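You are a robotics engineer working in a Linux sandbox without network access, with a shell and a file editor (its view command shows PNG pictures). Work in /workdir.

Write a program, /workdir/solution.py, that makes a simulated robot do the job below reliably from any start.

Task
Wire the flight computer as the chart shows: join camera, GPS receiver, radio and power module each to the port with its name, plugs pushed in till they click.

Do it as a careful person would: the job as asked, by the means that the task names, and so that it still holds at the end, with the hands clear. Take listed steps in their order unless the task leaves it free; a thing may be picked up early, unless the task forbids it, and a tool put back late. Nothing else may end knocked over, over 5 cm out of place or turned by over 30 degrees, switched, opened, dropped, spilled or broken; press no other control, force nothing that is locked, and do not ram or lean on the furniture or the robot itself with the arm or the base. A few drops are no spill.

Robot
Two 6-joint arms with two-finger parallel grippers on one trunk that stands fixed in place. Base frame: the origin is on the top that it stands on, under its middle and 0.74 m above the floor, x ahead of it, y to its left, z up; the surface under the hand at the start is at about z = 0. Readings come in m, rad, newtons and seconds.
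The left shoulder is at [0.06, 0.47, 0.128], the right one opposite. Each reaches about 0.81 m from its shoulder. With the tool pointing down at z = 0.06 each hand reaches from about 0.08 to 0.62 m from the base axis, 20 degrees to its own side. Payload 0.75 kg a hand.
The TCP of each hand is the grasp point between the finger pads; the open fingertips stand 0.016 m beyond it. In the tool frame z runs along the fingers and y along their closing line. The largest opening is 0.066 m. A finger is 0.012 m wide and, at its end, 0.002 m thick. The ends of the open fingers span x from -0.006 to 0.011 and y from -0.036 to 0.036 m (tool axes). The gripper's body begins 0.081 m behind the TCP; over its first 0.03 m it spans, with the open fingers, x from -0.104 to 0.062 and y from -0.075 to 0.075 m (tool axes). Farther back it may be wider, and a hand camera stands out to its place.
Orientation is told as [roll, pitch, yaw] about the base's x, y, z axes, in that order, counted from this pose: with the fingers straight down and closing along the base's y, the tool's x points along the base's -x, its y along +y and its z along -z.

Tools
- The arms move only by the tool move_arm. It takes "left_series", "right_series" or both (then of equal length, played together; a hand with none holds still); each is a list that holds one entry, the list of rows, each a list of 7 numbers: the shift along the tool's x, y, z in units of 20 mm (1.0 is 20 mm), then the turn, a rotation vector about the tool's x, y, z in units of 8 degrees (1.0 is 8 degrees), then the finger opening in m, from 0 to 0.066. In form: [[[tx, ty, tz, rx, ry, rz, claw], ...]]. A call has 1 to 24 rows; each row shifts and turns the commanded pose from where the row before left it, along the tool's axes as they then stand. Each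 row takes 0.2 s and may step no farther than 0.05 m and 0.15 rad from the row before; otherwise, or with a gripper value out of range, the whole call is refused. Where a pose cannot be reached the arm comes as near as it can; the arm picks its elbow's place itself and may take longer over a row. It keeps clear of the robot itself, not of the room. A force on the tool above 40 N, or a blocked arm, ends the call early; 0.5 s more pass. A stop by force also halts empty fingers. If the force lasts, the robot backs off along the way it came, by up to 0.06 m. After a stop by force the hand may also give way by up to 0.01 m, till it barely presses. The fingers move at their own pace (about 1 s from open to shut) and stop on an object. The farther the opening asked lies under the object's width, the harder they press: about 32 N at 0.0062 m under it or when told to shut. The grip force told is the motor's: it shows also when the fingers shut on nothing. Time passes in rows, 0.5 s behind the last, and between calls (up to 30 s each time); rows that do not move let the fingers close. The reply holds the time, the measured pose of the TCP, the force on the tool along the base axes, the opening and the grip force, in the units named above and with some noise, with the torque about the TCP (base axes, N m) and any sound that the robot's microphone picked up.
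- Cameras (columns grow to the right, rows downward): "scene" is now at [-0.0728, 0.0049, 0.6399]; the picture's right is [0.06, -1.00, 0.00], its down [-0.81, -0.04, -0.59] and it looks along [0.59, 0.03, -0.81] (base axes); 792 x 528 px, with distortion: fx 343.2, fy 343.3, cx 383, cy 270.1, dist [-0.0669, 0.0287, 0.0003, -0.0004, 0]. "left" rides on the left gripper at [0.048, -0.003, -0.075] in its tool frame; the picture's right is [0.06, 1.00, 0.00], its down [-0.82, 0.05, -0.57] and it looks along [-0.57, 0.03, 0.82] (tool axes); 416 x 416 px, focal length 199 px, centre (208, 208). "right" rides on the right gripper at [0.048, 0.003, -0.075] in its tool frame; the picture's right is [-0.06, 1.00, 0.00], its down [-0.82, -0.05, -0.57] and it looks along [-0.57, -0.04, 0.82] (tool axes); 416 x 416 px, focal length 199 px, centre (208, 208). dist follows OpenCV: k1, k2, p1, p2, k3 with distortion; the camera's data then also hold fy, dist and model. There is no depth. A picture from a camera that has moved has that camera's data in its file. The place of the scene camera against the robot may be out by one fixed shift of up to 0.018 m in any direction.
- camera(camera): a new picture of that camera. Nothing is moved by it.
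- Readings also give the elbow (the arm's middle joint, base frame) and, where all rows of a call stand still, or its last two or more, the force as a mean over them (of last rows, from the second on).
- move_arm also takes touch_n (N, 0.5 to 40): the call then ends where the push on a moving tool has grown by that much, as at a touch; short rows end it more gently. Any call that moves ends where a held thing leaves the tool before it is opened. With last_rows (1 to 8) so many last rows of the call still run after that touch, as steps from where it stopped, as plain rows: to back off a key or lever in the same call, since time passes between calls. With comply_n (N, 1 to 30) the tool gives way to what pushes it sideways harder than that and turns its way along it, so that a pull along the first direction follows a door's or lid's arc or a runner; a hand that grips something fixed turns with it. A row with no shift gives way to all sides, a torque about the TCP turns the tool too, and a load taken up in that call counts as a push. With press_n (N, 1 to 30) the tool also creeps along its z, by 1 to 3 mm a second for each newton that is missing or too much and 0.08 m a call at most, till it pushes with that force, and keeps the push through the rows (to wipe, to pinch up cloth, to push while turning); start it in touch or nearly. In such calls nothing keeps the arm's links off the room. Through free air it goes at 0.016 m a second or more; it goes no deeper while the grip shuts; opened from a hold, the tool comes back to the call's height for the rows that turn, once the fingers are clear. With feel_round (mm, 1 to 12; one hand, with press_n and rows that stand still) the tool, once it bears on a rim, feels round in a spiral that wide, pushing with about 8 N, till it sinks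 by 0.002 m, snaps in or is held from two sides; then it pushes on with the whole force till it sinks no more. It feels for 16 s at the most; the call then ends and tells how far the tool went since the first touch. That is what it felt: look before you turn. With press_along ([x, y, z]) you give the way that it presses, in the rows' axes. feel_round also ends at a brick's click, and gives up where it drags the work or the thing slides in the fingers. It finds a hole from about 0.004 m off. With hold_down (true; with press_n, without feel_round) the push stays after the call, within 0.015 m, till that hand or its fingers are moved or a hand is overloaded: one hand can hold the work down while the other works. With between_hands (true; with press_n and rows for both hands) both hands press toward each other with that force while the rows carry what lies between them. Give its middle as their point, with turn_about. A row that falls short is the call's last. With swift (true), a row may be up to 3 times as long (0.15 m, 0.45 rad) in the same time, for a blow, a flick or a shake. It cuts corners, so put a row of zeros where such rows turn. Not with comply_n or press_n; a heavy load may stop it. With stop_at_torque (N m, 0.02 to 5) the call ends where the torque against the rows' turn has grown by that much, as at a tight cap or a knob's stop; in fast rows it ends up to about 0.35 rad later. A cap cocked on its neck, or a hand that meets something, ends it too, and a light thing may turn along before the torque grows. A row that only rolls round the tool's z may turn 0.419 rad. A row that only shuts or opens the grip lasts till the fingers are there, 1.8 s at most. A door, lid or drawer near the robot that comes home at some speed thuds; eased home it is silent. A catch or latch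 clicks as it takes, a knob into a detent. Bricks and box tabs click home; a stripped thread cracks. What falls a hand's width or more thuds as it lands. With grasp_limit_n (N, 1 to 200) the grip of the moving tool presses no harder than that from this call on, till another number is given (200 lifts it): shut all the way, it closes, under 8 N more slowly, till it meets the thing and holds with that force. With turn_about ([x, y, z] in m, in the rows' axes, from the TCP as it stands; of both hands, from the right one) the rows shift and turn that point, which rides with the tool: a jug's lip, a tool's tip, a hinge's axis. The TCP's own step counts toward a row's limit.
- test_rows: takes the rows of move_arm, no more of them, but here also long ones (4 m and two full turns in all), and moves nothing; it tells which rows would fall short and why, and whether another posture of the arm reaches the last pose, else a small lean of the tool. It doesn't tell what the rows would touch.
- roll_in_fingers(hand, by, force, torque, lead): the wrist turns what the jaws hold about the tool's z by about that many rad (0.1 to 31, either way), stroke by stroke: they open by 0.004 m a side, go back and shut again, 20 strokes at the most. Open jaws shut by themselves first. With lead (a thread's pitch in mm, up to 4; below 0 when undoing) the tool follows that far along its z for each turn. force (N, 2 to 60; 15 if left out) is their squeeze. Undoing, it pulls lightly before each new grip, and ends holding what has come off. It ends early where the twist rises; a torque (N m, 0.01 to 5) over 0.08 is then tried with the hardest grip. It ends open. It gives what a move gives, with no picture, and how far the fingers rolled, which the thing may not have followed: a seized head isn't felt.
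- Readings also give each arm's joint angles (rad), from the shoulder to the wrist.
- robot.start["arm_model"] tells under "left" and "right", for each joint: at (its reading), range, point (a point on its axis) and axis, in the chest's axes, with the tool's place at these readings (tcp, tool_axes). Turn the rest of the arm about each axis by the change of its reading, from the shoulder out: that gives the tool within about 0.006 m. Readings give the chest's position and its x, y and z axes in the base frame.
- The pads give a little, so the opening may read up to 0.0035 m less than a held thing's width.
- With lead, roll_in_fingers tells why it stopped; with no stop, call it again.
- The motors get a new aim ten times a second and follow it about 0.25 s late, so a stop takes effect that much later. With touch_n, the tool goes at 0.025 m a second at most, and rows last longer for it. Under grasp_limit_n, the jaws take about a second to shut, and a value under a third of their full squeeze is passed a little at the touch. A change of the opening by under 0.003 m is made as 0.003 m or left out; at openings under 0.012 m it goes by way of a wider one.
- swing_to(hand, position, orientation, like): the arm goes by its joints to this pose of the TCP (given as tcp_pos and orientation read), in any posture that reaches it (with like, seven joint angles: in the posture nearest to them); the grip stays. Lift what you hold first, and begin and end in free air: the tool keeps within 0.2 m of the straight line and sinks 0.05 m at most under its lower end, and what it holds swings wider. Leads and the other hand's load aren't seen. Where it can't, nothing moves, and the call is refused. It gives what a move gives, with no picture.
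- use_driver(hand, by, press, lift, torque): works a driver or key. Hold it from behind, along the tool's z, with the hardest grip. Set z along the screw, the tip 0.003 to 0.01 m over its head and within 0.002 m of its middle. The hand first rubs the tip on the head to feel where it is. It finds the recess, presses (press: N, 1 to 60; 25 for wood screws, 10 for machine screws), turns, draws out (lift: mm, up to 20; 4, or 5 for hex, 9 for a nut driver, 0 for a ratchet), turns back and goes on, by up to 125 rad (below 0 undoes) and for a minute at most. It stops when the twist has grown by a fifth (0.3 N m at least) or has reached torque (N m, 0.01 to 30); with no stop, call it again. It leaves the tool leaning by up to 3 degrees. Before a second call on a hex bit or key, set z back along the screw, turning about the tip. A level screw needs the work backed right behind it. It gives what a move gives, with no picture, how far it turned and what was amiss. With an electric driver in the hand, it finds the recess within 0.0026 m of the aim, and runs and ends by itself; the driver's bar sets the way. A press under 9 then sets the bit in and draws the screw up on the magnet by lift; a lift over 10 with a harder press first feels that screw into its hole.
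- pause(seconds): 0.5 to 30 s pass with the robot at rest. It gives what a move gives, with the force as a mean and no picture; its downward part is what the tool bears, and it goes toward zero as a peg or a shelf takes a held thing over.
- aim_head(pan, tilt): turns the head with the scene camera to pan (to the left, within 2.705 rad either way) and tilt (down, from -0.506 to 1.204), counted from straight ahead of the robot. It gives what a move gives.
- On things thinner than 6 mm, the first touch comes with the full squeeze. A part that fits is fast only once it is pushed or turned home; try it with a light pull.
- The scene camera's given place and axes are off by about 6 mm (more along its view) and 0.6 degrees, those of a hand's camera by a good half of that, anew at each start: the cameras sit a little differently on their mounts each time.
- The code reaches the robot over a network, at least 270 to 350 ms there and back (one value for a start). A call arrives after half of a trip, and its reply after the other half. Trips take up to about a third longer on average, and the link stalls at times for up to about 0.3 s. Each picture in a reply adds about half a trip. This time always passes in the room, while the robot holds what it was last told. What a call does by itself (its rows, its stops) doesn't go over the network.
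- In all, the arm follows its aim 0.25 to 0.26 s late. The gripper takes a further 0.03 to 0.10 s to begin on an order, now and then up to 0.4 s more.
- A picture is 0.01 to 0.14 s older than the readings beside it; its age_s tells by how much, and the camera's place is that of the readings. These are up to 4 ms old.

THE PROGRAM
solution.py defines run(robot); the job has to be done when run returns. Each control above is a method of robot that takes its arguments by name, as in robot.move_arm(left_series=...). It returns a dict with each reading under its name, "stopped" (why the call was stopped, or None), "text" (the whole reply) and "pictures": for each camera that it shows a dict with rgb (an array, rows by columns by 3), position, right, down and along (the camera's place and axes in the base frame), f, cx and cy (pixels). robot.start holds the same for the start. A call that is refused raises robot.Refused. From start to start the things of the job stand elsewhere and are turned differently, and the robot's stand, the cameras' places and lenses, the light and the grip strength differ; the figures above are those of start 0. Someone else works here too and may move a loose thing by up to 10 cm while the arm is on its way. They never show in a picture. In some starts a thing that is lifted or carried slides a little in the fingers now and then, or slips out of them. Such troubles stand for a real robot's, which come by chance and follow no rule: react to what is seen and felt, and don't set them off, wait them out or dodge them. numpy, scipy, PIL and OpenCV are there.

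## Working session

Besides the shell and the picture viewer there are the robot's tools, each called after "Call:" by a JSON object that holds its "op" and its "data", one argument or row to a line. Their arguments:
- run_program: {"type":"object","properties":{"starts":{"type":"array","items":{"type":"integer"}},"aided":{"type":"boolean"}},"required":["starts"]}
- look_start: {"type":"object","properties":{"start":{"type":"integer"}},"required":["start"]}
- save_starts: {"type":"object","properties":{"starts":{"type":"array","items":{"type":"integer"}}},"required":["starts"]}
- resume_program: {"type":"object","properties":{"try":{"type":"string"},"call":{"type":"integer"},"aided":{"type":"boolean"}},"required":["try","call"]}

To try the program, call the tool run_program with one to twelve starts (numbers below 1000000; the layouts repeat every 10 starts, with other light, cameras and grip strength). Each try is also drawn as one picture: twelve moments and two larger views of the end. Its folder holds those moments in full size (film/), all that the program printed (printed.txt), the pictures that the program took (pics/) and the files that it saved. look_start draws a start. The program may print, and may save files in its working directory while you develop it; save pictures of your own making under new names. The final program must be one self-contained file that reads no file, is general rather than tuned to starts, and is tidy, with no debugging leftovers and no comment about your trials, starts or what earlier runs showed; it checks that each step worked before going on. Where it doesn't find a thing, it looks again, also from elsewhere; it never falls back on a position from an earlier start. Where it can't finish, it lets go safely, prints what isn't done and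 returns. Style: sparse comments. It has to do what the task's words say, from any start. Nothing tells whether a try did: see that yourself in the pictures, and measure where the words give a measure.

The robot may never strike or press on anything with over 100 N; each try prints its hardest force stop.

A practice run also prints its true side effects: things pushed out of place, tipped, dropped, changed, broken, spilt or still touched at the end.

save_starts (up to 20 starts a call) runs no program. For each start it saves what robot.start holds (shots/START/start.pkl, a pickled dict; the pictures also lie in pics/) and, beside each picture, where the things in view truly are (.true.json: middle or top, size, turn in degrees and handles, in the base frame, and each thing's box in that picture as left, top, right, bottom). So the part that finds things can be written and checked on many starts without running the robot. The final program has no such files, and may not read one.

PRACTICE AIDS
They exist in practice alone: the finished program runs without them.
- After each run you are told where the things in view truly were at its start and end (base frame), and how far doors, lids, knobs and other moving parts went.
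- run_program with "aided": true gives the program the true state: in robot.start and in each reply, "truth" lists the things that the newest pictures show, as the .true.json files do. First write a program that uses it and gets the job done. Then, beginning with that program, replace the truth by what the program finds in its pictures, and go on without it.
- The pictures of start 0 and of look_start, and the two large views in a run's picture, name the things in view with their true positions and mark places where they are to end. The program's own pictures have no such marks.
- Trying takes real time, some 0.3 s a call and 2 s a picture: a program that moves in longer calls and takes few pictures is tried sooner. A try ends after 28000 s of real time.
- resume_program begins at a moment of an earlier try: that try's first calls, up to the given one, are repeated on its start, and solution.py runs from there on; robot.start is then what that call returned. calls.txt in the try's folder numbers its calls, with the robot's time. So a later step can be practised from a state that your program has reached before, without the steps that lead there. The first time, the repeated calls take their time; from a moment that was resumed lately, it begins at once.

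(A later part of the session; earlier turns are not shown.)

View /workdir/v/z.png

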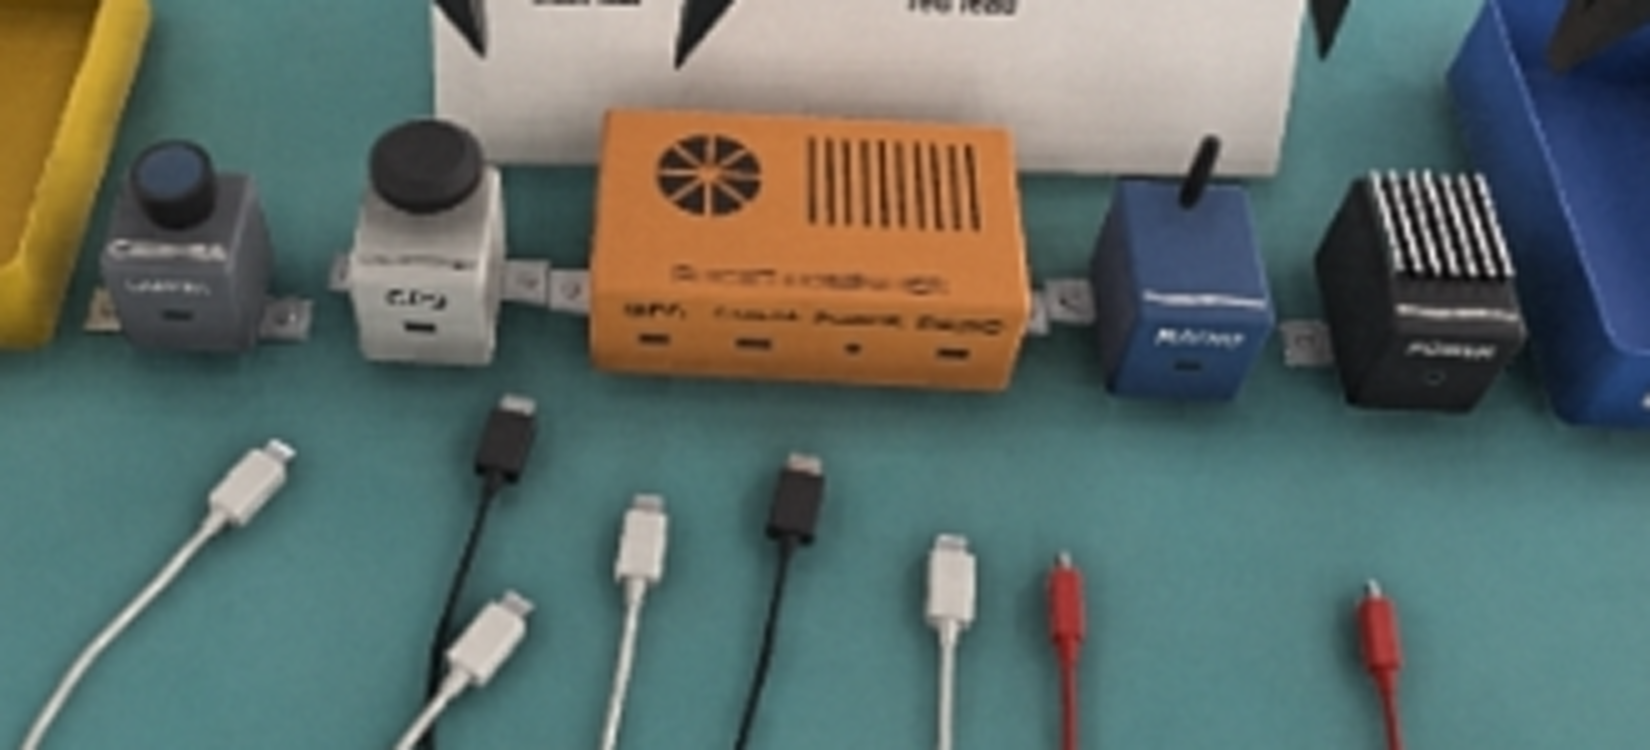

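View /workdir/v/m0.png

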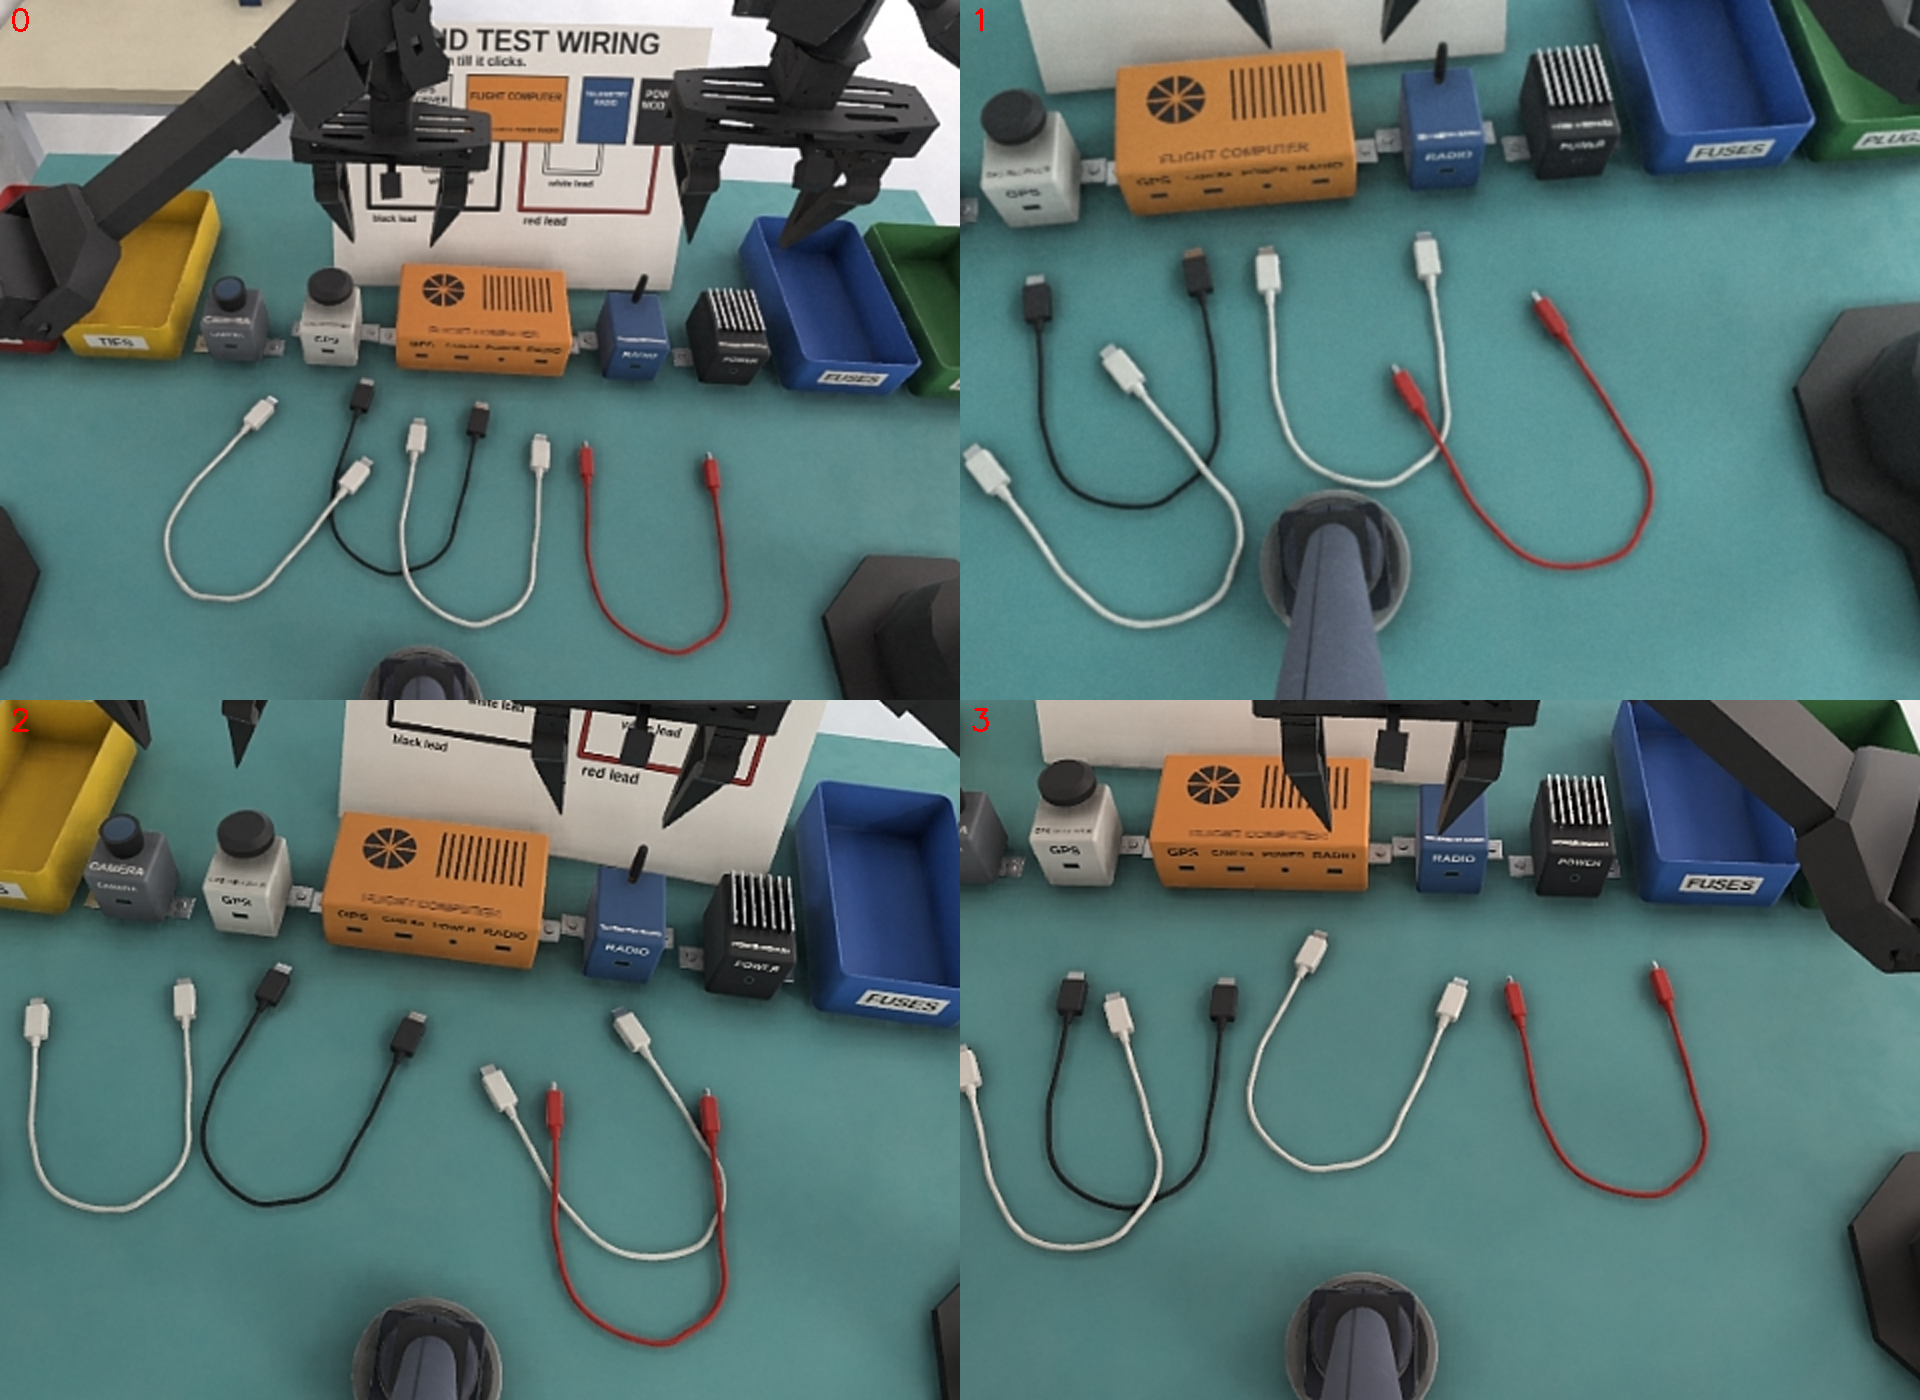

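View /workdir/v/m1.png

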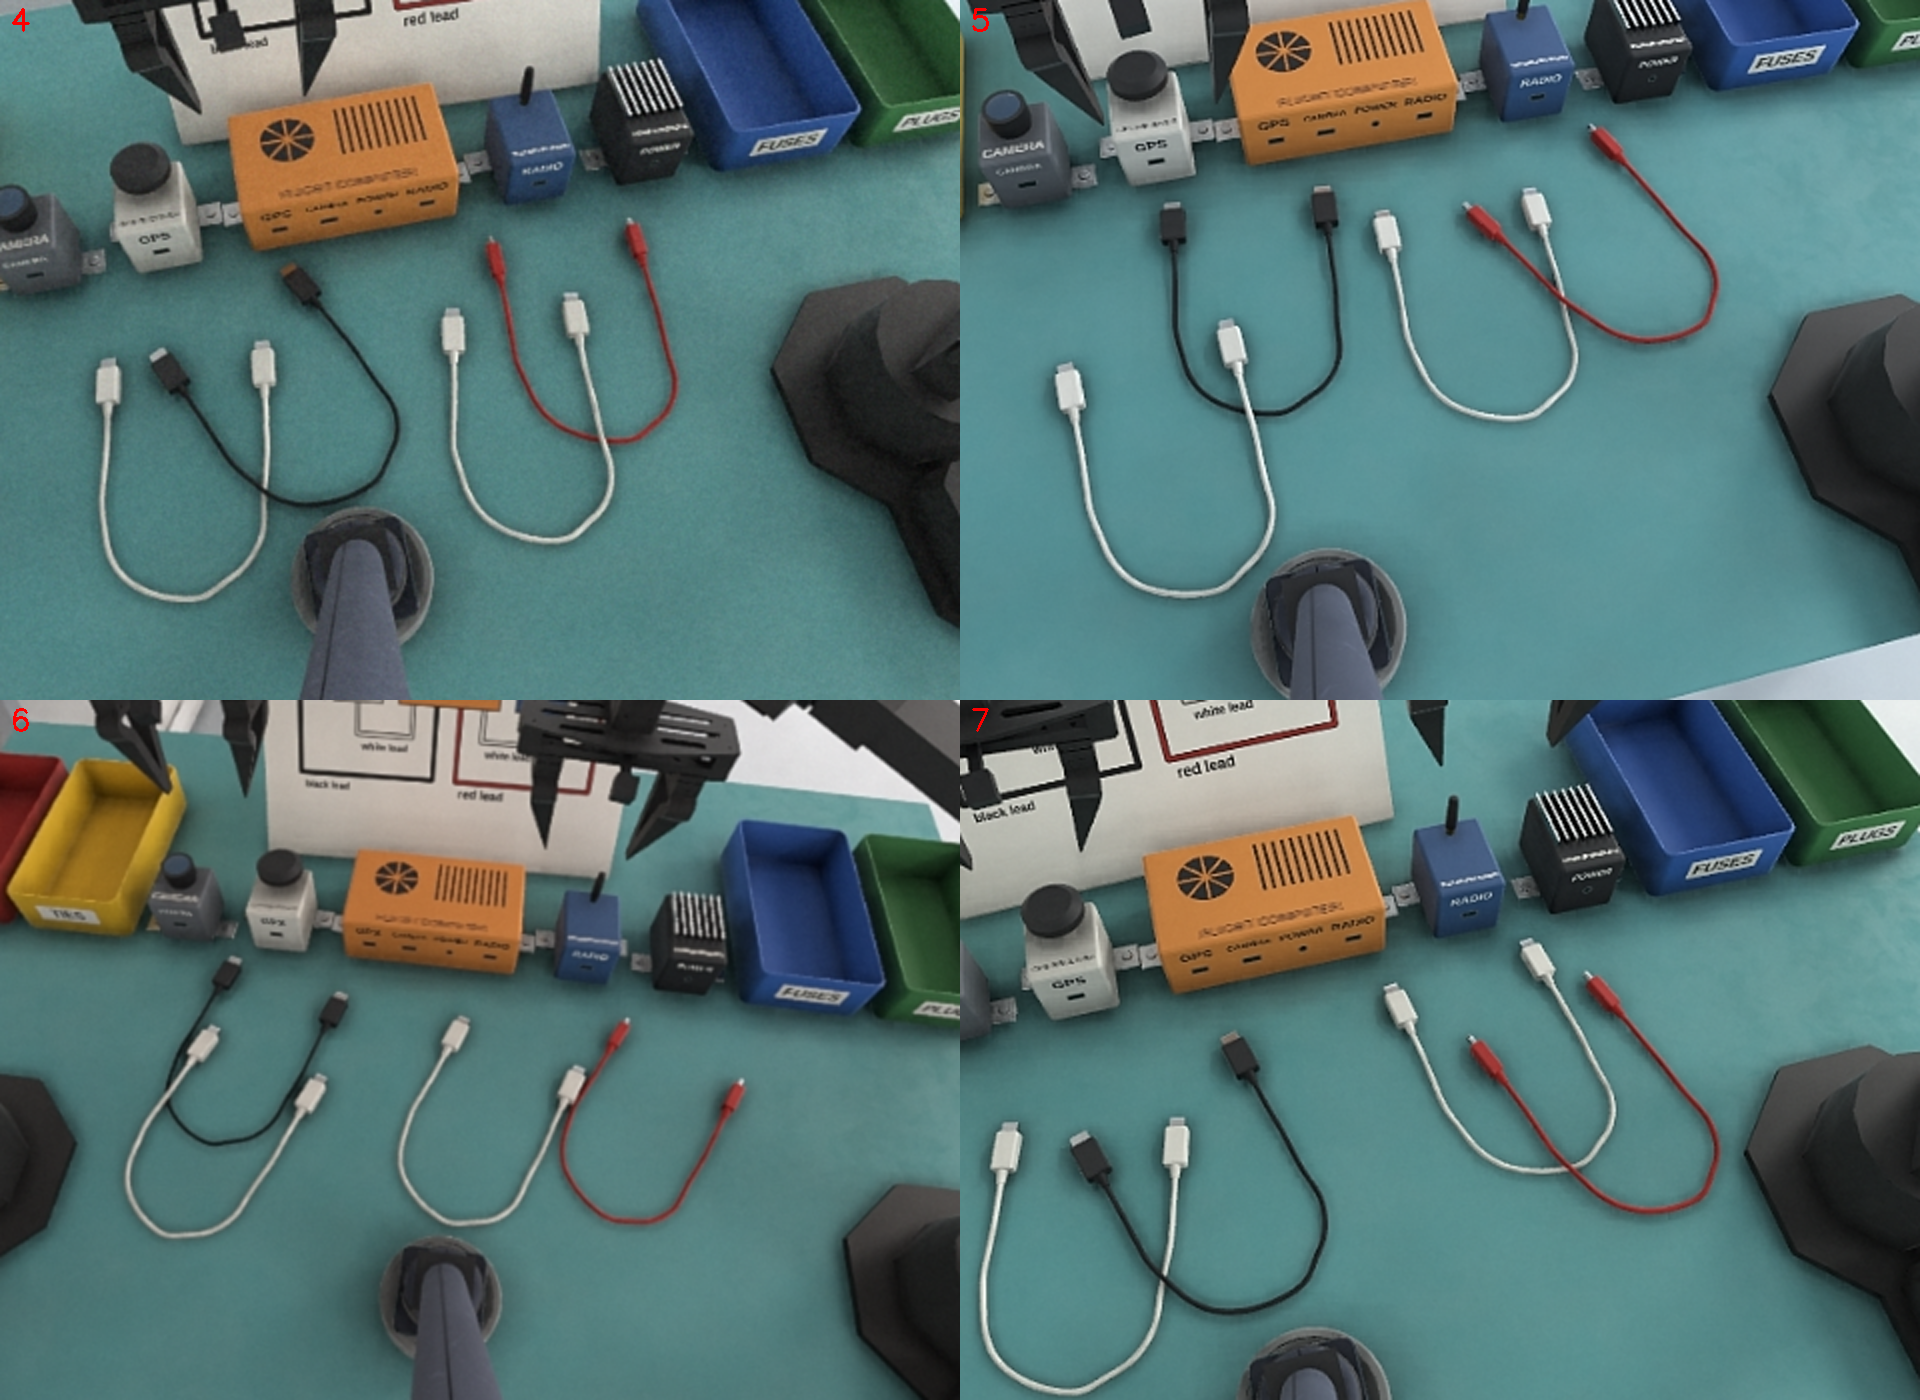

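View /workdir/v/m2.png

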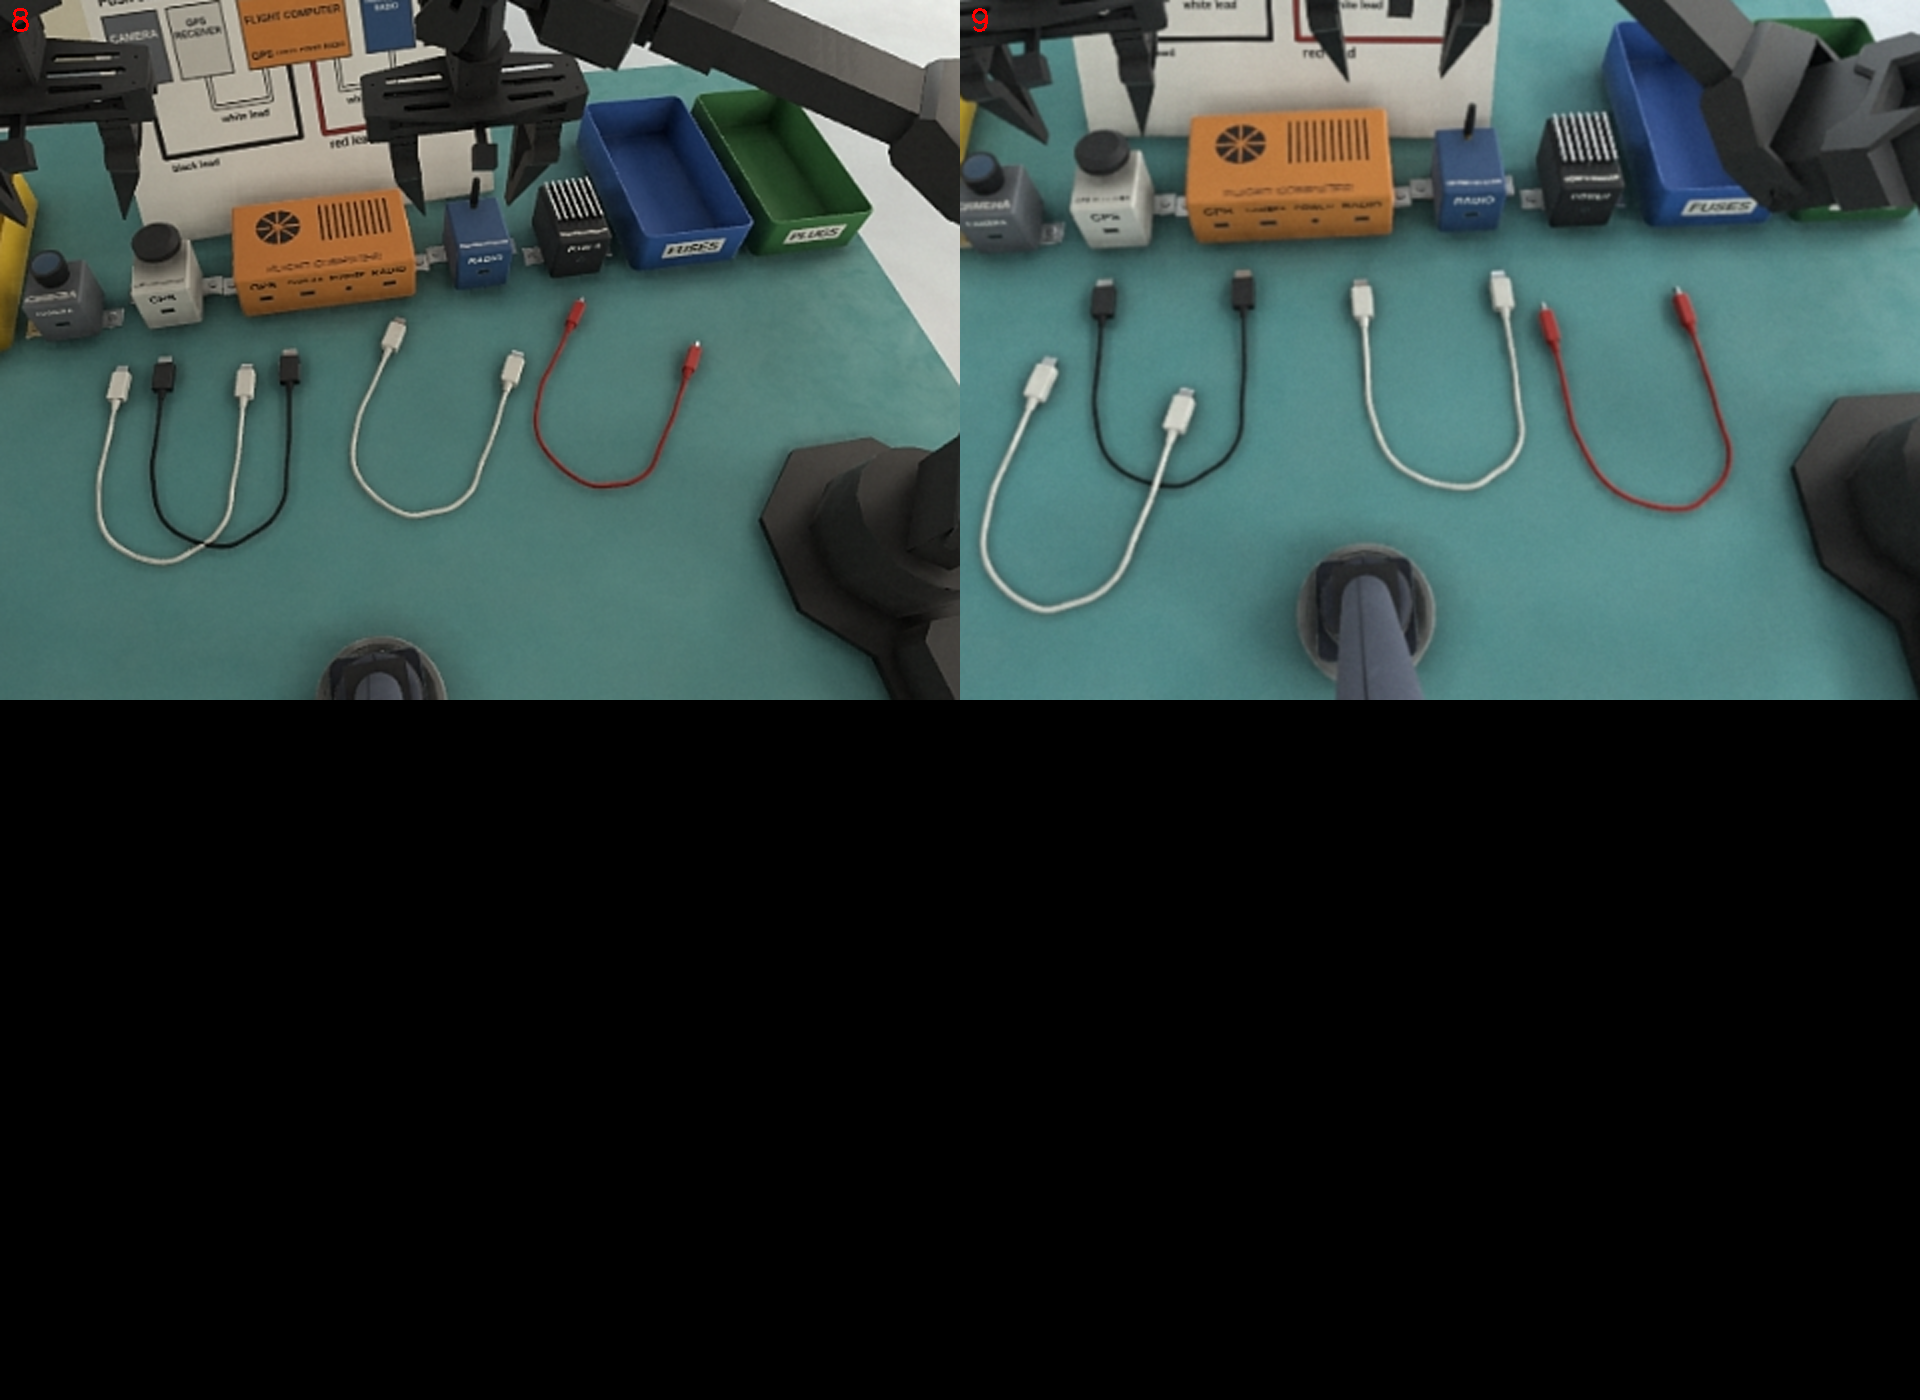

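```bash
cd /workdir; python3 -c "
import json,pickle
for i in range(10):
    t=json.load(open(f'shots/{i}/pics/000_scene.true.json'))
    s=pickle.load(open(f'shots/{i}/start.pkl','rb'))
    print('---',i, 'L',s['left_tcp_pos'],'R',s['right_tcp_pos'],s['head pan, tilt'], s['pictures']['scene']['position'], s['pictures']['scene']['f'], s['pictures']['left']['f'],s['pictures']['right']['f'],s['pictures']['scene']['rgb'].shape,s['pictures']['left']['rgb'].shape, s['arm_model']['left']['point'][1])
    print('  '+'; '.join(f\"{x['name']} {x['centre']} {x.get('yaw')}\" for x in t['things'] if 'lead' not in x['name'] and 'bin' not in x['name']))
"
python3 -c "
import cv2, numpy as np
ims=[]
for i in range(6):
    for c in ('left','right'):
        im=cv2.imread(f'/workdir/shots/{i}/pics/000_{c}.png')
        im=cv2.resize(im,(416,416))
        ims.append(im)
cv2.imwrite('/workdir/v/h.png',np.vstack([np.hstack(ims[k*4:k*4+4]) for k in range(3)]))
"
```

```text
--- 0 L [0.3496, 0.0452, 0.2338] R [0.2833, -0.2117, 0.3159] [0.056, 0.939] [-0.0728  0.0049  0.6399] 343.2 198.9 198.9 (528, 792, 3) (416, 416, 3) [0.06, 0.47, 0.0]
  black plug [0.315, 0.079, 0.006] -101.0; black plug [0.291, -0.049, 0.006] -101.0; white plug [0.286, 0.189, 0.006] -121.0; white plug [0.218, 0.078, 0.006] -121.0; white plug [0.267, 0.017, 0.006] -95.0; white plug [0.255, -0.113, 0.006] -95.0; red plug [0.249, -0.161, 0.006] -93.0; red plug [0.243, -0.291, 0.006] -93.0; wiring chart [0.587, -0.077, 0.133] -88.0
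--- 1 L [0.3042, 0.2879, 0.341] R [0.2874, -0.026, 0.2339] [-0.101, 1.182] [-0.094  -0.0067  0.6211] 426.8 198.9 198.9 (528, 792, 3) (416, 416, 3) [0.06, 0.47, 0.0]
  black plug [0.234, 0.22, 0.006] -85.0; black plug [0.245, 0.09, 0.006] -82.0; white plug [0.097, 0.251, 0.006] -53.0; white plug [0.168, 0.15, 0.006] -55.0; white plug [0.24, 0.034, 0.006] -90.0; white plug [0.241, -0.096, 0.006] -90.0; red plug [0.129, -0.067, 0.006] -67.0; red plug [0.179, -0.187, 0.006] -67.0; wiring chart [0.546, 0.014, 0.133] -89.0
--- 2 L [0.3558, 0.2185, 0.2359] R [0.345, -0.0744, 0.2338] [0.152, 1.084] [-0.0855  0.0114  0.6281] 415.8 198.9 198.9 (528, 792, 3) (416, 416, 3) [0.06, 0.47, 0.0]
  black plug [0.303, 0.181, 0.006] -104.0; black plug [0.271, 0.055, 0.006] -104.0; white plug [0.237, 0.378, 0.006] -72.0; white plug [0.277, 0.254, 0.006] -72.0; white plug [0.233, -0.028, 0.006] -57.0; white plug [0.306, -0.136, 0.006] -56.0; red plug [0.222, -0.074, 0.006] -84.0; red plug [0.236, -0.201, 0.006] -86.0; wiring chart [0.594, -0.054, 0.133] -94.0
--- 3 L [0.3768, 0.4011, 0.2619] R [0.2892, -0.0061, 0.2361] [0.021, 1.077] [-0.0841  0.0016  0.6286] 429.6 198.9 198.9 (528, 792, 3) (416, 416, 3) [0.06, 0.47, 0.0]
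  black plug [0.286, 0.252, 0.006] -90.0; black plug [0.283, 0.123, 0.006] -91.0; white plug [0.214, 0.327, 0.006] -65.0; white plug [0.267, 0.209, 0.006] -68.0; white plug [0.336, 0.052, 0.006] -111.0; white plug [0.29, -0.069, 0.006] -111.0; red plug [0.293, -0.123, 0.006] -81.0; red plug [0.312, -0.252, 0.006] -81.0; wiring chart [0.652, 0.121, 0.133] -93.0
--- 4 L [0.2885, 0.0154, 0.2338] R [0.3682, -0.2794, 0.2355] [-0.204, 1.145] [-0.0916 -0.0142  0.6236] 393.6 198.9 198.9 (528, 792, 3) (416, 416, 3) [0.06, 0.47, 0.0]
  black plug [0.203, 0.127, 0.006] -65.0; black plug [0.263, 0.006, 0.006] -63.0; white plug [0.203, 0.18, 0.006] -95.0; white plug [0.192, 0.05, 0.006] -95.0; white plug [0.188, -0.112, 0.006] -102.0; white plug [0.181, -0.218, 0.006] -97.0; red plug [0.253, -0.166, 0.006] -93.0; red plug [0.246, -0.296, 0.006] -93.0; wiring chart [0.538, -0.115, 0.133] -91.0
--- 5 L [0.2864, 0.0291, 0.2343] R [0.3227, -0.2658, 0.2932] [-0.209, 1.114] [-0.089  -0.0151  0.6258] 431.5 198.9 198.9 (528, 792, 3) (416, 416, 3) [0.06, 0.47, 0.0]
  black plug [0.356, 0.066, 0.006] -95.0; black plug [0.345, -0.064, 0.006] -95.0; white plug [0.22, 0.162, 0.006] -85.0; white plug [0.231, 0.033, 0.006] -86.0; white plug [0.309, -0.11, 0.006] -92.0; white plug [0.305, -0.241, 0.006] -92.0; red plug [0.304, -0.193, 0.006] -63.0; red plug [0.364, -0.326, 0.006] -70.0; wiring chart [0.64, -0.075, 0.133] -90.0
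--- 6 L [0.3427, 0.2382, 0.256] R [0.3433, -0.0826, 0.2341] [0.126, 1.073] [-0.0843  0.0096  0.6289] 342.7 198.9 198.9 (528, 792, 3) (416, 416, 3) [0.06, 0.47, 0.0]
  black plug [0.314, 0.27, 0.006] -104.0; black plug [0.282, 0.144, 0.006] -104.0; white plug [0.223, 0.272, 0.006] -108.0; white plug [0.181, 0.149, 0.006] -109.0; white plug [0.27, 0.012, 0.006] -110.0; white plug [0.226, -0.11, 0.006] -110.0; red plug [0.293, -0.159, 0.006] -116.0; red plug [0.235, -0.276, 0.006] -117.0; wiring chart [0.609, 0.06, 0.133] -88.0
--- 7 L [0.3395, 0.0956, 0.2342] R [0.2946, -0.1946, 0.2929] [-0.257, 1.066] [-0.0855 -0.0195  0.6294] 435.4 198.9 198.9 (528, 792, 3) (416, 416, 3) [0.06, 0.47, 0.0]
  black plug [0.222, 0.128, 0.006] -71.0; black plug [0.282, -0.001, 0.006] -76.0; white plug [0.245, 0.193, 0.006] -103.0; white plug [0.217, 0.062, 0.006] -101.0; white plug [0.295, -0.141, 0.006] -83.0; white plug [0.311, -0.27, 0.006] -82.0; red plug [0.231, -0.196, 0.006] -72.0; red plug [0.266, -0.313, 0.006] -73.0; wiring chart [0.596, 0.02, 0.133] -87.0
--- 8 L [0.3134, 0.1629, 0.2839] R [0.3299, -0.1236, 0.2347] [-0.169, 1.007] [-0.0791 -0.0139  0.6342] 353.4 198.9 198.9 (528, 792, 3) (416, 416, 3) [0.06, 0.47, 0.0]
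  black plug [0.342, 0.179, 0.006] -95.0; black plug [0.331, 0.05, 0.006] -95.0; white plug [0.338, 0.225, 0.006] -98.0; white plug [0.321, 0.096, 0.006] -98.0; white plug [0.355, -0.062, 0.006] -118.0; white plug [0.294, -0.177, 0.006] -118.0; red plug [0.354, -0.263, 0.006] -126.0; red plug [0.279, -0.368, 0.006] -126.0; wiring chart [0.639, -0.002, 0.133] -86.0
--- 9 L [0.3066, 0.1756, 0.2351] R [0.3514, -0.04, 0.2336] [-0.059, 1.091] [-0.0855 -0.0044  0.6275] 393.7 198.9 198.9 (528, 792, 3) (416, 416, 3) [0.06, 0.47, 0.0]
  black plug [0.295, 0.228, 0.006] -89.0; black plug [0.297, 0.098, 0.006] -89.0; white plug [0.215, 0.276, 0.006] -106.0; white plug [0.178, 0.151, 0.006] -105.0; white plug [0.281, -0.012, 0.006] -89.0; white plug [0.284, -0.142, 0.006] -89.0; red plug [0.247, -0.181, 0.006] -85.0; red plug [0.258, -0.311, 0.006] -85.0; wiring chart [0.587, 0.048, 0.133] -94.0
```

View /workdir/v/h.png

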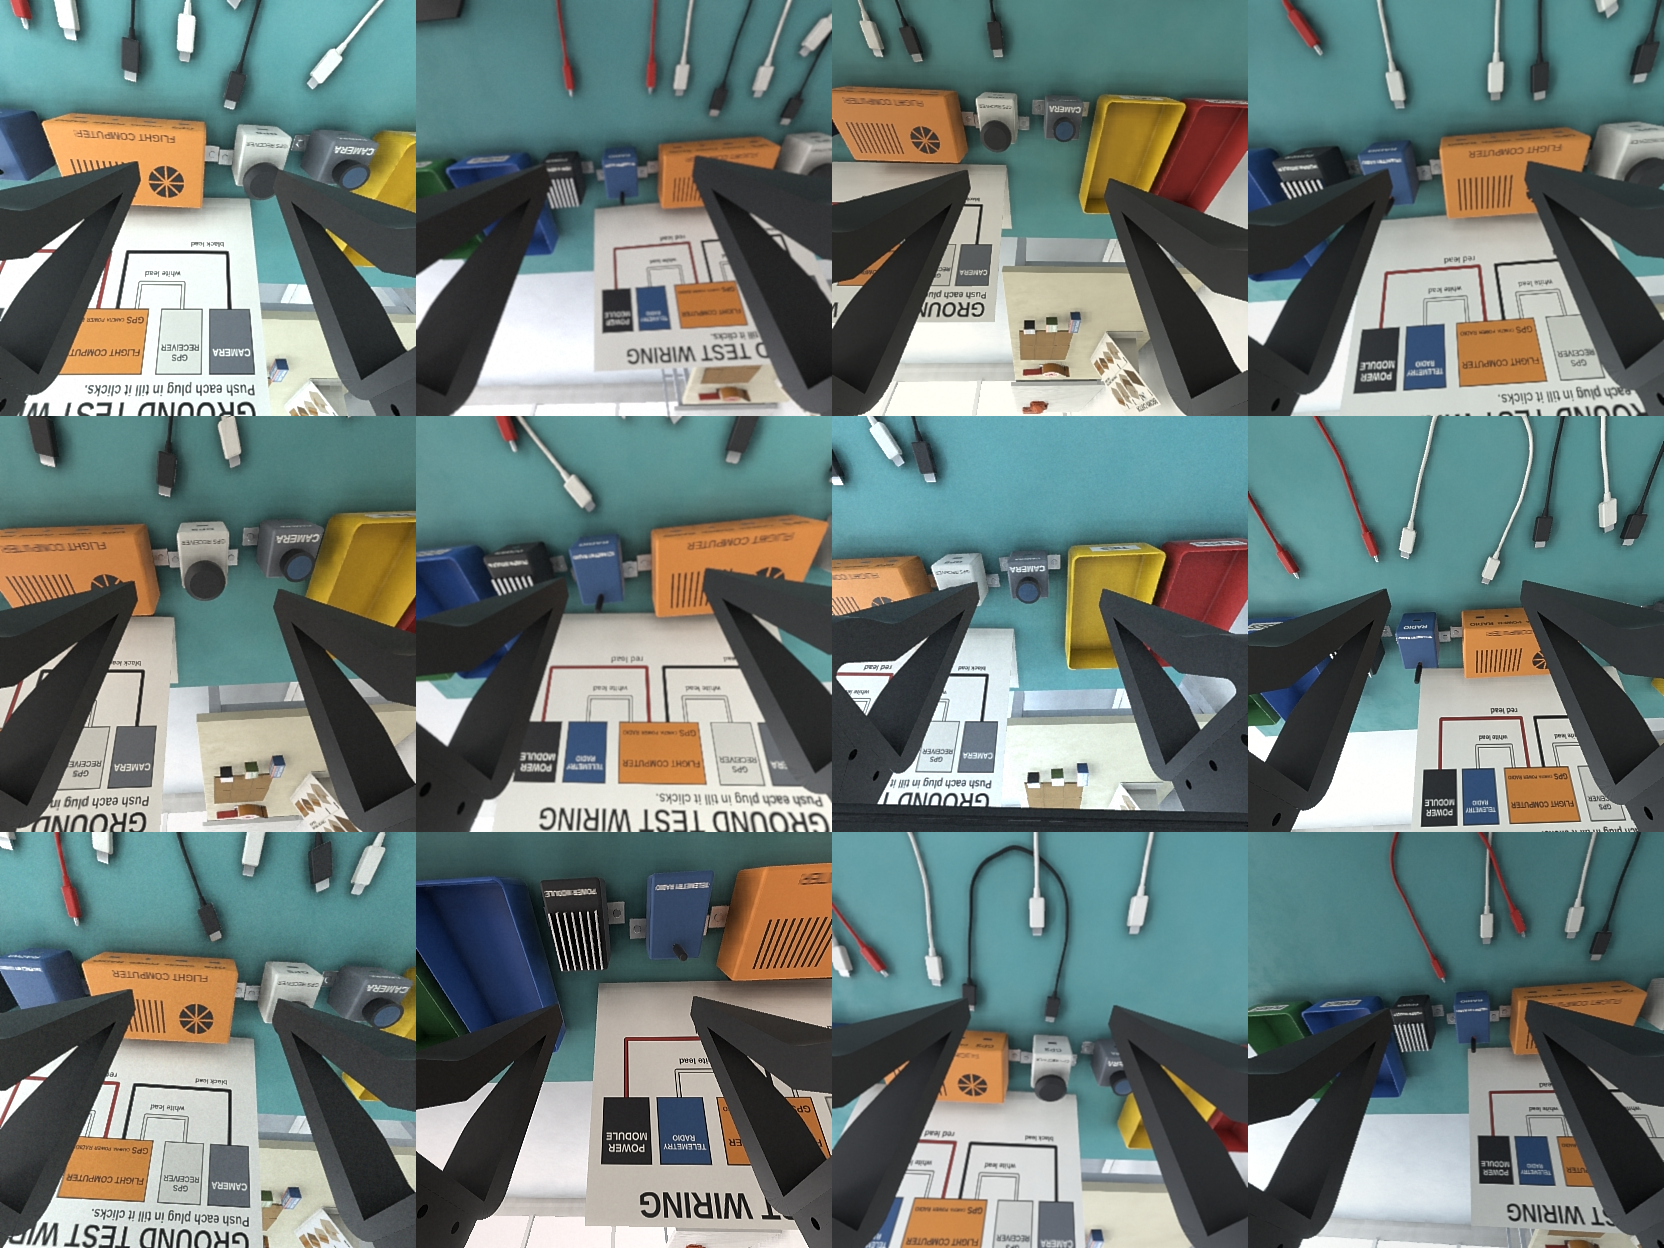

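```bash
cd /workdir; pip list 2>/dev/null | head -30; which gcc g++ cc; cat > solution.py <<'EOF'
import numpy as np, pickle, time
from scipy.spatial.transform import Rotation as Rot
R0=np.diag([-1.,1,-1])
def rot(rpy): return Rot.from_euler('xyz',rpy).as_matrix()@R0
LOG=[]
def run(robot):
    st={'r':robot.start}
    cmd={h:(np.array(robot.start[h+'_tcp_pos']),rot(robot.start[h+'_orientation'])) for h in('left','right')}
    def rows(h,p,rpy,w,extra=0,step=0.03):
        p0,Ra=cmd[h]; Rb=rot(rpy); p=np.array(p,float)
        rv=Rot.from_matrix(Ra.T@Rb).as_rotvec()
        n=max(1,int(np.ceil(max(np.linalg.norm(p-p0)/step,np.linalg.norm(rv)/0.12))))
        out=[];R=Ra
        for i in range(n):
            out.append([*(R.T@(p-p0)/n/0.02),*(rv/n/np.radians(8)),w]); R=R@Rot.from_rotvec(rv/n).as_matrix()
        cmd[h]=(p,Rb)
        return [[[float(x) for x in r] for r in out]+[[0,0,0,0,0,0,w]]*extra]
    def go(h,p,rpy,w=0.066,extra=0,**k):
        r=robot.move_arm(**{h+'_series':rows(h,p,rpy,w,extra)},**k)
        print(h,'cmd',p,rpy,'->',r[h+'_tcp_pos'],r[h+'_orientation'],r[h+'_wrist_force'],r['time_s'],r['stopped'],list(r['pictures']))
        LOG.append(r); return r
    def cam(c):
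        r=robot.camera(camera=c); LOG.append(r); return r
    r=go('left',[0.25,0.30,0.2],[0,0,0]); print(r['text']); print(list(r))
    r=go('right',[0.25,-0.35,0.2],[0,0,0])
    r=cam('scene'); print(r['text'],list(r))
    go('left',[0.30,0.08,0.08],[0,0,0]); cam('left')
    go('left',[0.30,0.08,0.08],[0,0,0],extra=3)
    go('left',[0.32,0.0,0.04],[0,0,0],0.018,extra=3); cam('left')
    go('left',[0.32,-0.03,0.04],[0,-0.4,0],0.018,extra=3); cam('left')
    go('left',[0.30,0.1,0.10],[0,0,0],0.066); 
    go('left',[0.31,0.17,0.04],[0,0,0],0.066); cam('left')
    go('left',[0.25,0.30,0.2],[0,0,0])
    go('right',[0.31,-0.11,0.04],[0,0,0]); cam('right')
    go('right',[0.31,-0.25,0.04],[0,0,0]); cam('right')
    pickle.dump(LOG,open('log.pkl','wb'))
EOF
```

```text
which: no gcc in (/usr/local/sbin:/usr/local/bin:/usr/sbin:/usr/bin:/sbin:/bin)
which: no g++ in (/usr/local/sbin:/usr/local/bin:/usr/sbin:/usr/bin:/sbin:/bin)
which: no cc in (/usr/local/sbin:/usr/local/bin:/usr/sbin:/usr/bin:/sbin:/bin)
```

Call:
{"op": "run_program", "data": {
  "starts": [0],
  "aided": true
}}

```text
start 0: the program ran to its end; ended at 29 s after 18 calls; force stops 0; side effects: none; picture: runs/002_start0/film.png
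truly, at the start (base frame, m): black lead middle [0.191, 0.035, 0.003]; black plug middle [0.315, 0.079, 0.006], turned -101.0 degrees; black plug middle [0.291, -0.049, 0.006], turned -101.0 degrees; white lead middle [0.156, 0.192, 0.003]; white plug middle [0.286, 0.189, 0.006], turned -121.0 degrees; white plug middle [0.218, 0.078, 0.006], turned -121.0 degrees; white lead middle [0.148, -0.039, 0.004]; white plug middle [0.267, 0.017, 0.006], turned -95.0 degrees; white plug middle [0.255, -0.113, 0.006], turned -95.0 degrees; red lead middle [0.132, -0.22, 0.003]; red plug middle [0.249, -0.161, 0.006], turned -93.0 degrees; red plug middle [0.243, -0.291, 0.006], turned -93.0 degrees; wiring chart middle [0.587, -0.077, 0.133], turned -88.0 degrees; parts bin middle [0.47, 0.36, 0.03], turned -90.0 degrees; parts bin middle [0.47, -0.46, 0.03], turned -90.0 degrees
truly, at the end (base frame, m): black lead middle [0.191, 0.035, 0.003]; black plug middle [0.315, 0.079, 0.006], turned -101.0 degrees; black plug middle [0.291, -0.049, 0.006], turned -101.0 degrees; white lead middle [0.156, 0.192, 0.003]; white plug middle [0.286, 0.189, 0.006], turned -121.0 degrees; white plug middle [0.218, 0.078, 0.006], turned -121.0 degrees; white lead middle [0.148, -0.039, 0.004]; white plug middle [0.267, 0.017, 0.006], turned -95.0 degrees; white plug middle [0.255, -0.113, 0.006], turned -95.0 degrees; red lead middle [0.132, -0.22, 0.003]; red plug middle [0.249, -0.161, 0.006], turned -93.0 degrees; red plug middle [0.243, -0.291, 0.006], turned -93.0 degrees; parts bin middle [0.47, -0.46, 0.03], turned -90.0 degrees; parts bin middle [0.47, 0.36, 0.03], turned -90.0 degrees; wiring chart middle [0.587, -0.077, 0.133], turned -88.0 degrees; parts bin middle [0.47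, 0.51, 0.03], turned -90.0 degrees
2.7 None []
time_s: 2.7
left_tcp_pos: [0.2492, 0.2998, 0.2]
left_orientation: [-0.003, 0.002, 0.002]
left_wrist_force: [3.1, -2.8, 1.6]
left_ft_torque: [0.17, 0.1, 0.0]
left_width: 0.0659
left_grasp_force: 0.0
left_joint angles: [0.73, -0.34, 0.0, 2.014, 0.003, 1.468, 0.73]
left_elbow: [0.027, 0.4989, 0.4312]
right_tcp_pos: [0.2833, -0.2117, 0.3159]
right_orientation: [-0.012, 0.009, 0.003]
right_wrist_force: [-0.2, -1.2, -0.3]
right_ft_torque: [0.13, -0.09, -0.01]
right_width: 0.0659
right_grasp_force: 0.1
right_joint angles: [0.859, -0.007, 0.0, 1.283, 0.0, 1.881, 0.853]
right_elbow: [0.0972, -0.427, 0.4282]
left joints allow a turn about the tool's z of: [3.665, -2.269]
chest position: [-0.0001, 0.0, 0.1279]
chest axes: [[1.0, 0.0, 0.0], [0.0, 1.0, 0.0], [0.0, 0.0, 1.0]]
head pan, tilt: [0.056, 0.939]
['stopped', 'text', 'time_s', 'left_tcp_pos', 'left_orientation', 'left_wrist_force', 'left_ft_torque', 'left_width', 'left_grasp_force', 'left_joint angles', 'left_elbow', 'right_tcp_pos', 'right_orientation', 'right_wrist_force', 'right_ft_torque', 'right_width', 'right_grasp_force', 'right_joint angles', 'right_elbow', "left joints allow a turn about the tool's z of", 'chest position', 'chest axes', 'head pan, tilt', 'truth', 'pictures']
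right cmd [0.25, -0.35, 0.2] [0, 0, 0] -> [0.2506, -0.3494, 0.201] [0.0, 0.004, 0.004] [3.2, 2.2, 2.0] 5.0 None []
taken ['stopped', 'text', 'taken', 'truth', 'pictures']
left cmd [0.3, 0.08, 0.08] [0, 0, 0] -> [0.2993, 0.0841, 0.0839] [-0.003, 0.0, 0.002] [-3.5, 5.3, 0.0] 8.3 None []
left cmd [0.3, 0.08, 0.08] [0, 0, 0] -> [0.3, 0.0831, 0.0838] [-0.003, -0.002, 0.002] [-2.6, 5.0, 0.2] 10.6 None []
left cmd [0.32, 0.0, 0.04] [0, 0, 0] -> [0.3212, 0.0014, 0.0433] [-0.002, -0.003, -0.002] [-3.6, 8.4, 0.1] 12.8 None []
left cmd [0.32, -0.03, 0.04] [0, -0.4, 0] -> [0.3202, -0.0287, 0.0438] [0.004, -0.398, 0.002] [-1.1, 0.4, 1.4] 15.7 None []
left cmd [0.3, 0.1, 0.1] [0, 0, 0] -> [0.3028, 0.0988, 0.0947] [0.004, -0.005, 0.003] [4.2, -6.1, -1.0] 18.1 None []
left cmd [0.31, 0.17, 0.04] [0, 0, 0] -> [0.3106, 0.1701, 0.0381] [0.005, 0.004, 0.002] [3.2, -5.4, -2.6] 19.9 None []
left cmd [0.25, 0.3, 0.2] [0, 0, 0] -> [0.25, 0.3001, 0.1982] [-0.004, 0.0, -0.002] [1.4, -1.9, -2.0] 22.9 None []
right cmd [0.31, -0.11, 0.04] [0, 0, 0] -> [0.3085, -0.1127, 0.041] [-0.007, 0.005, 0.002] [-3.2, -4.9, 0.7] 25.8 None []
right cmd [0.31, -0.25, 0.04] [0, 0, 0] -> [0.3104, -0.2488, 0.0379] [-0.007, 0.009, 0.0] [4.8, 4.3, -1.6] 28.2 None []
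```

```bash
cd /workdir; ls -R runs/002_start0 | head -60; cat runs/002_start0/calls.txt | cut -c1-200; python3 -m pip list 2>/dev/null | head -20; python3 -c "
import pkgutil; print([m.name for m in pkgutil.iter_modules() if 'site-packages' in str(getattr(m.module_finder,'path',''))])"; python3 -c "
import cv2, numpy as np,glob
fs=sorted(glob.glob('runs/002_start0/pics/*left.png')+glob.glob('runs/002_start0/pics/*right.png'))
fs=[f for f in fs if '000_' not in f]
print(fs)
ims=[cv2.resize(cv2.imread(f)[::-1,::-1],None,fx=1.5,fy=1.5,interpolation=cv2.INTER_CUBIC) for f in fs]
cv2.imwrite('/workdir/v/h.png',np.vstack([np.hstack(ims[k*3:k*3+3]) for k in range(2)]))
"
```

```text
runs/002_start0:
calls.txt
film
film.png
log.pkl
pics
printed.txt
solution.py

runs/002_start0/film:
00_0s.png
01_5s.png
02_5s.png
03_5s.png
04_11s.png
05_11s.png
06_16s.png
07_16s.png
08_23s.png
09_28s.png
10_28s.png
11_29s.png

runs/002_start0/pics:
000_left.json
000_left.png
000_right.json
000_right.png
000_scene.json
000_scene.png
004_scene.json
004_scene.png
006_left.json
006_left.png
010_left.json
010_left.png
013_left.json
013_left.png
016_left.json
016_left.png
020_right.json
020_right.png
023_right.json
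023_right.png
1 2.7 s move_arm
2 5.0 s move_arm
3 5.4 s camera
4 8.3 s move_arm
5 8.7 s camera
6 10.6 s move_arm
7 12.8 s move_arm
8 13.3 s camera
9 15.7 s move_arm
10 16.1 s camera
11 18.1 s move_arm
12 19.9 s move_arm
13 20.2 s camera
14 22.9 s move_arm
15 25.8 s move_arm
16 26.1 s camera
17 28.2 s move_arm
18 28.6 s camera
['OpenGL', 'PIL', 'absl', 'etils', 'fsspec', 'glfw', 'importlib_resources', 'mujoco', 'numpy', 'scipy', 'typing_extensions', 'zipp']
['runs/002_start0/pics/006_left.png', 'runs/002_start0/pics/010_left.png', 'runs/002_start0/pics/013_left.png', 'runs/002_start0/pics/016_left.png', 'runs/002_start0/pics/020_right.png', 'runs/002_start0/pics/023_right.png']
```

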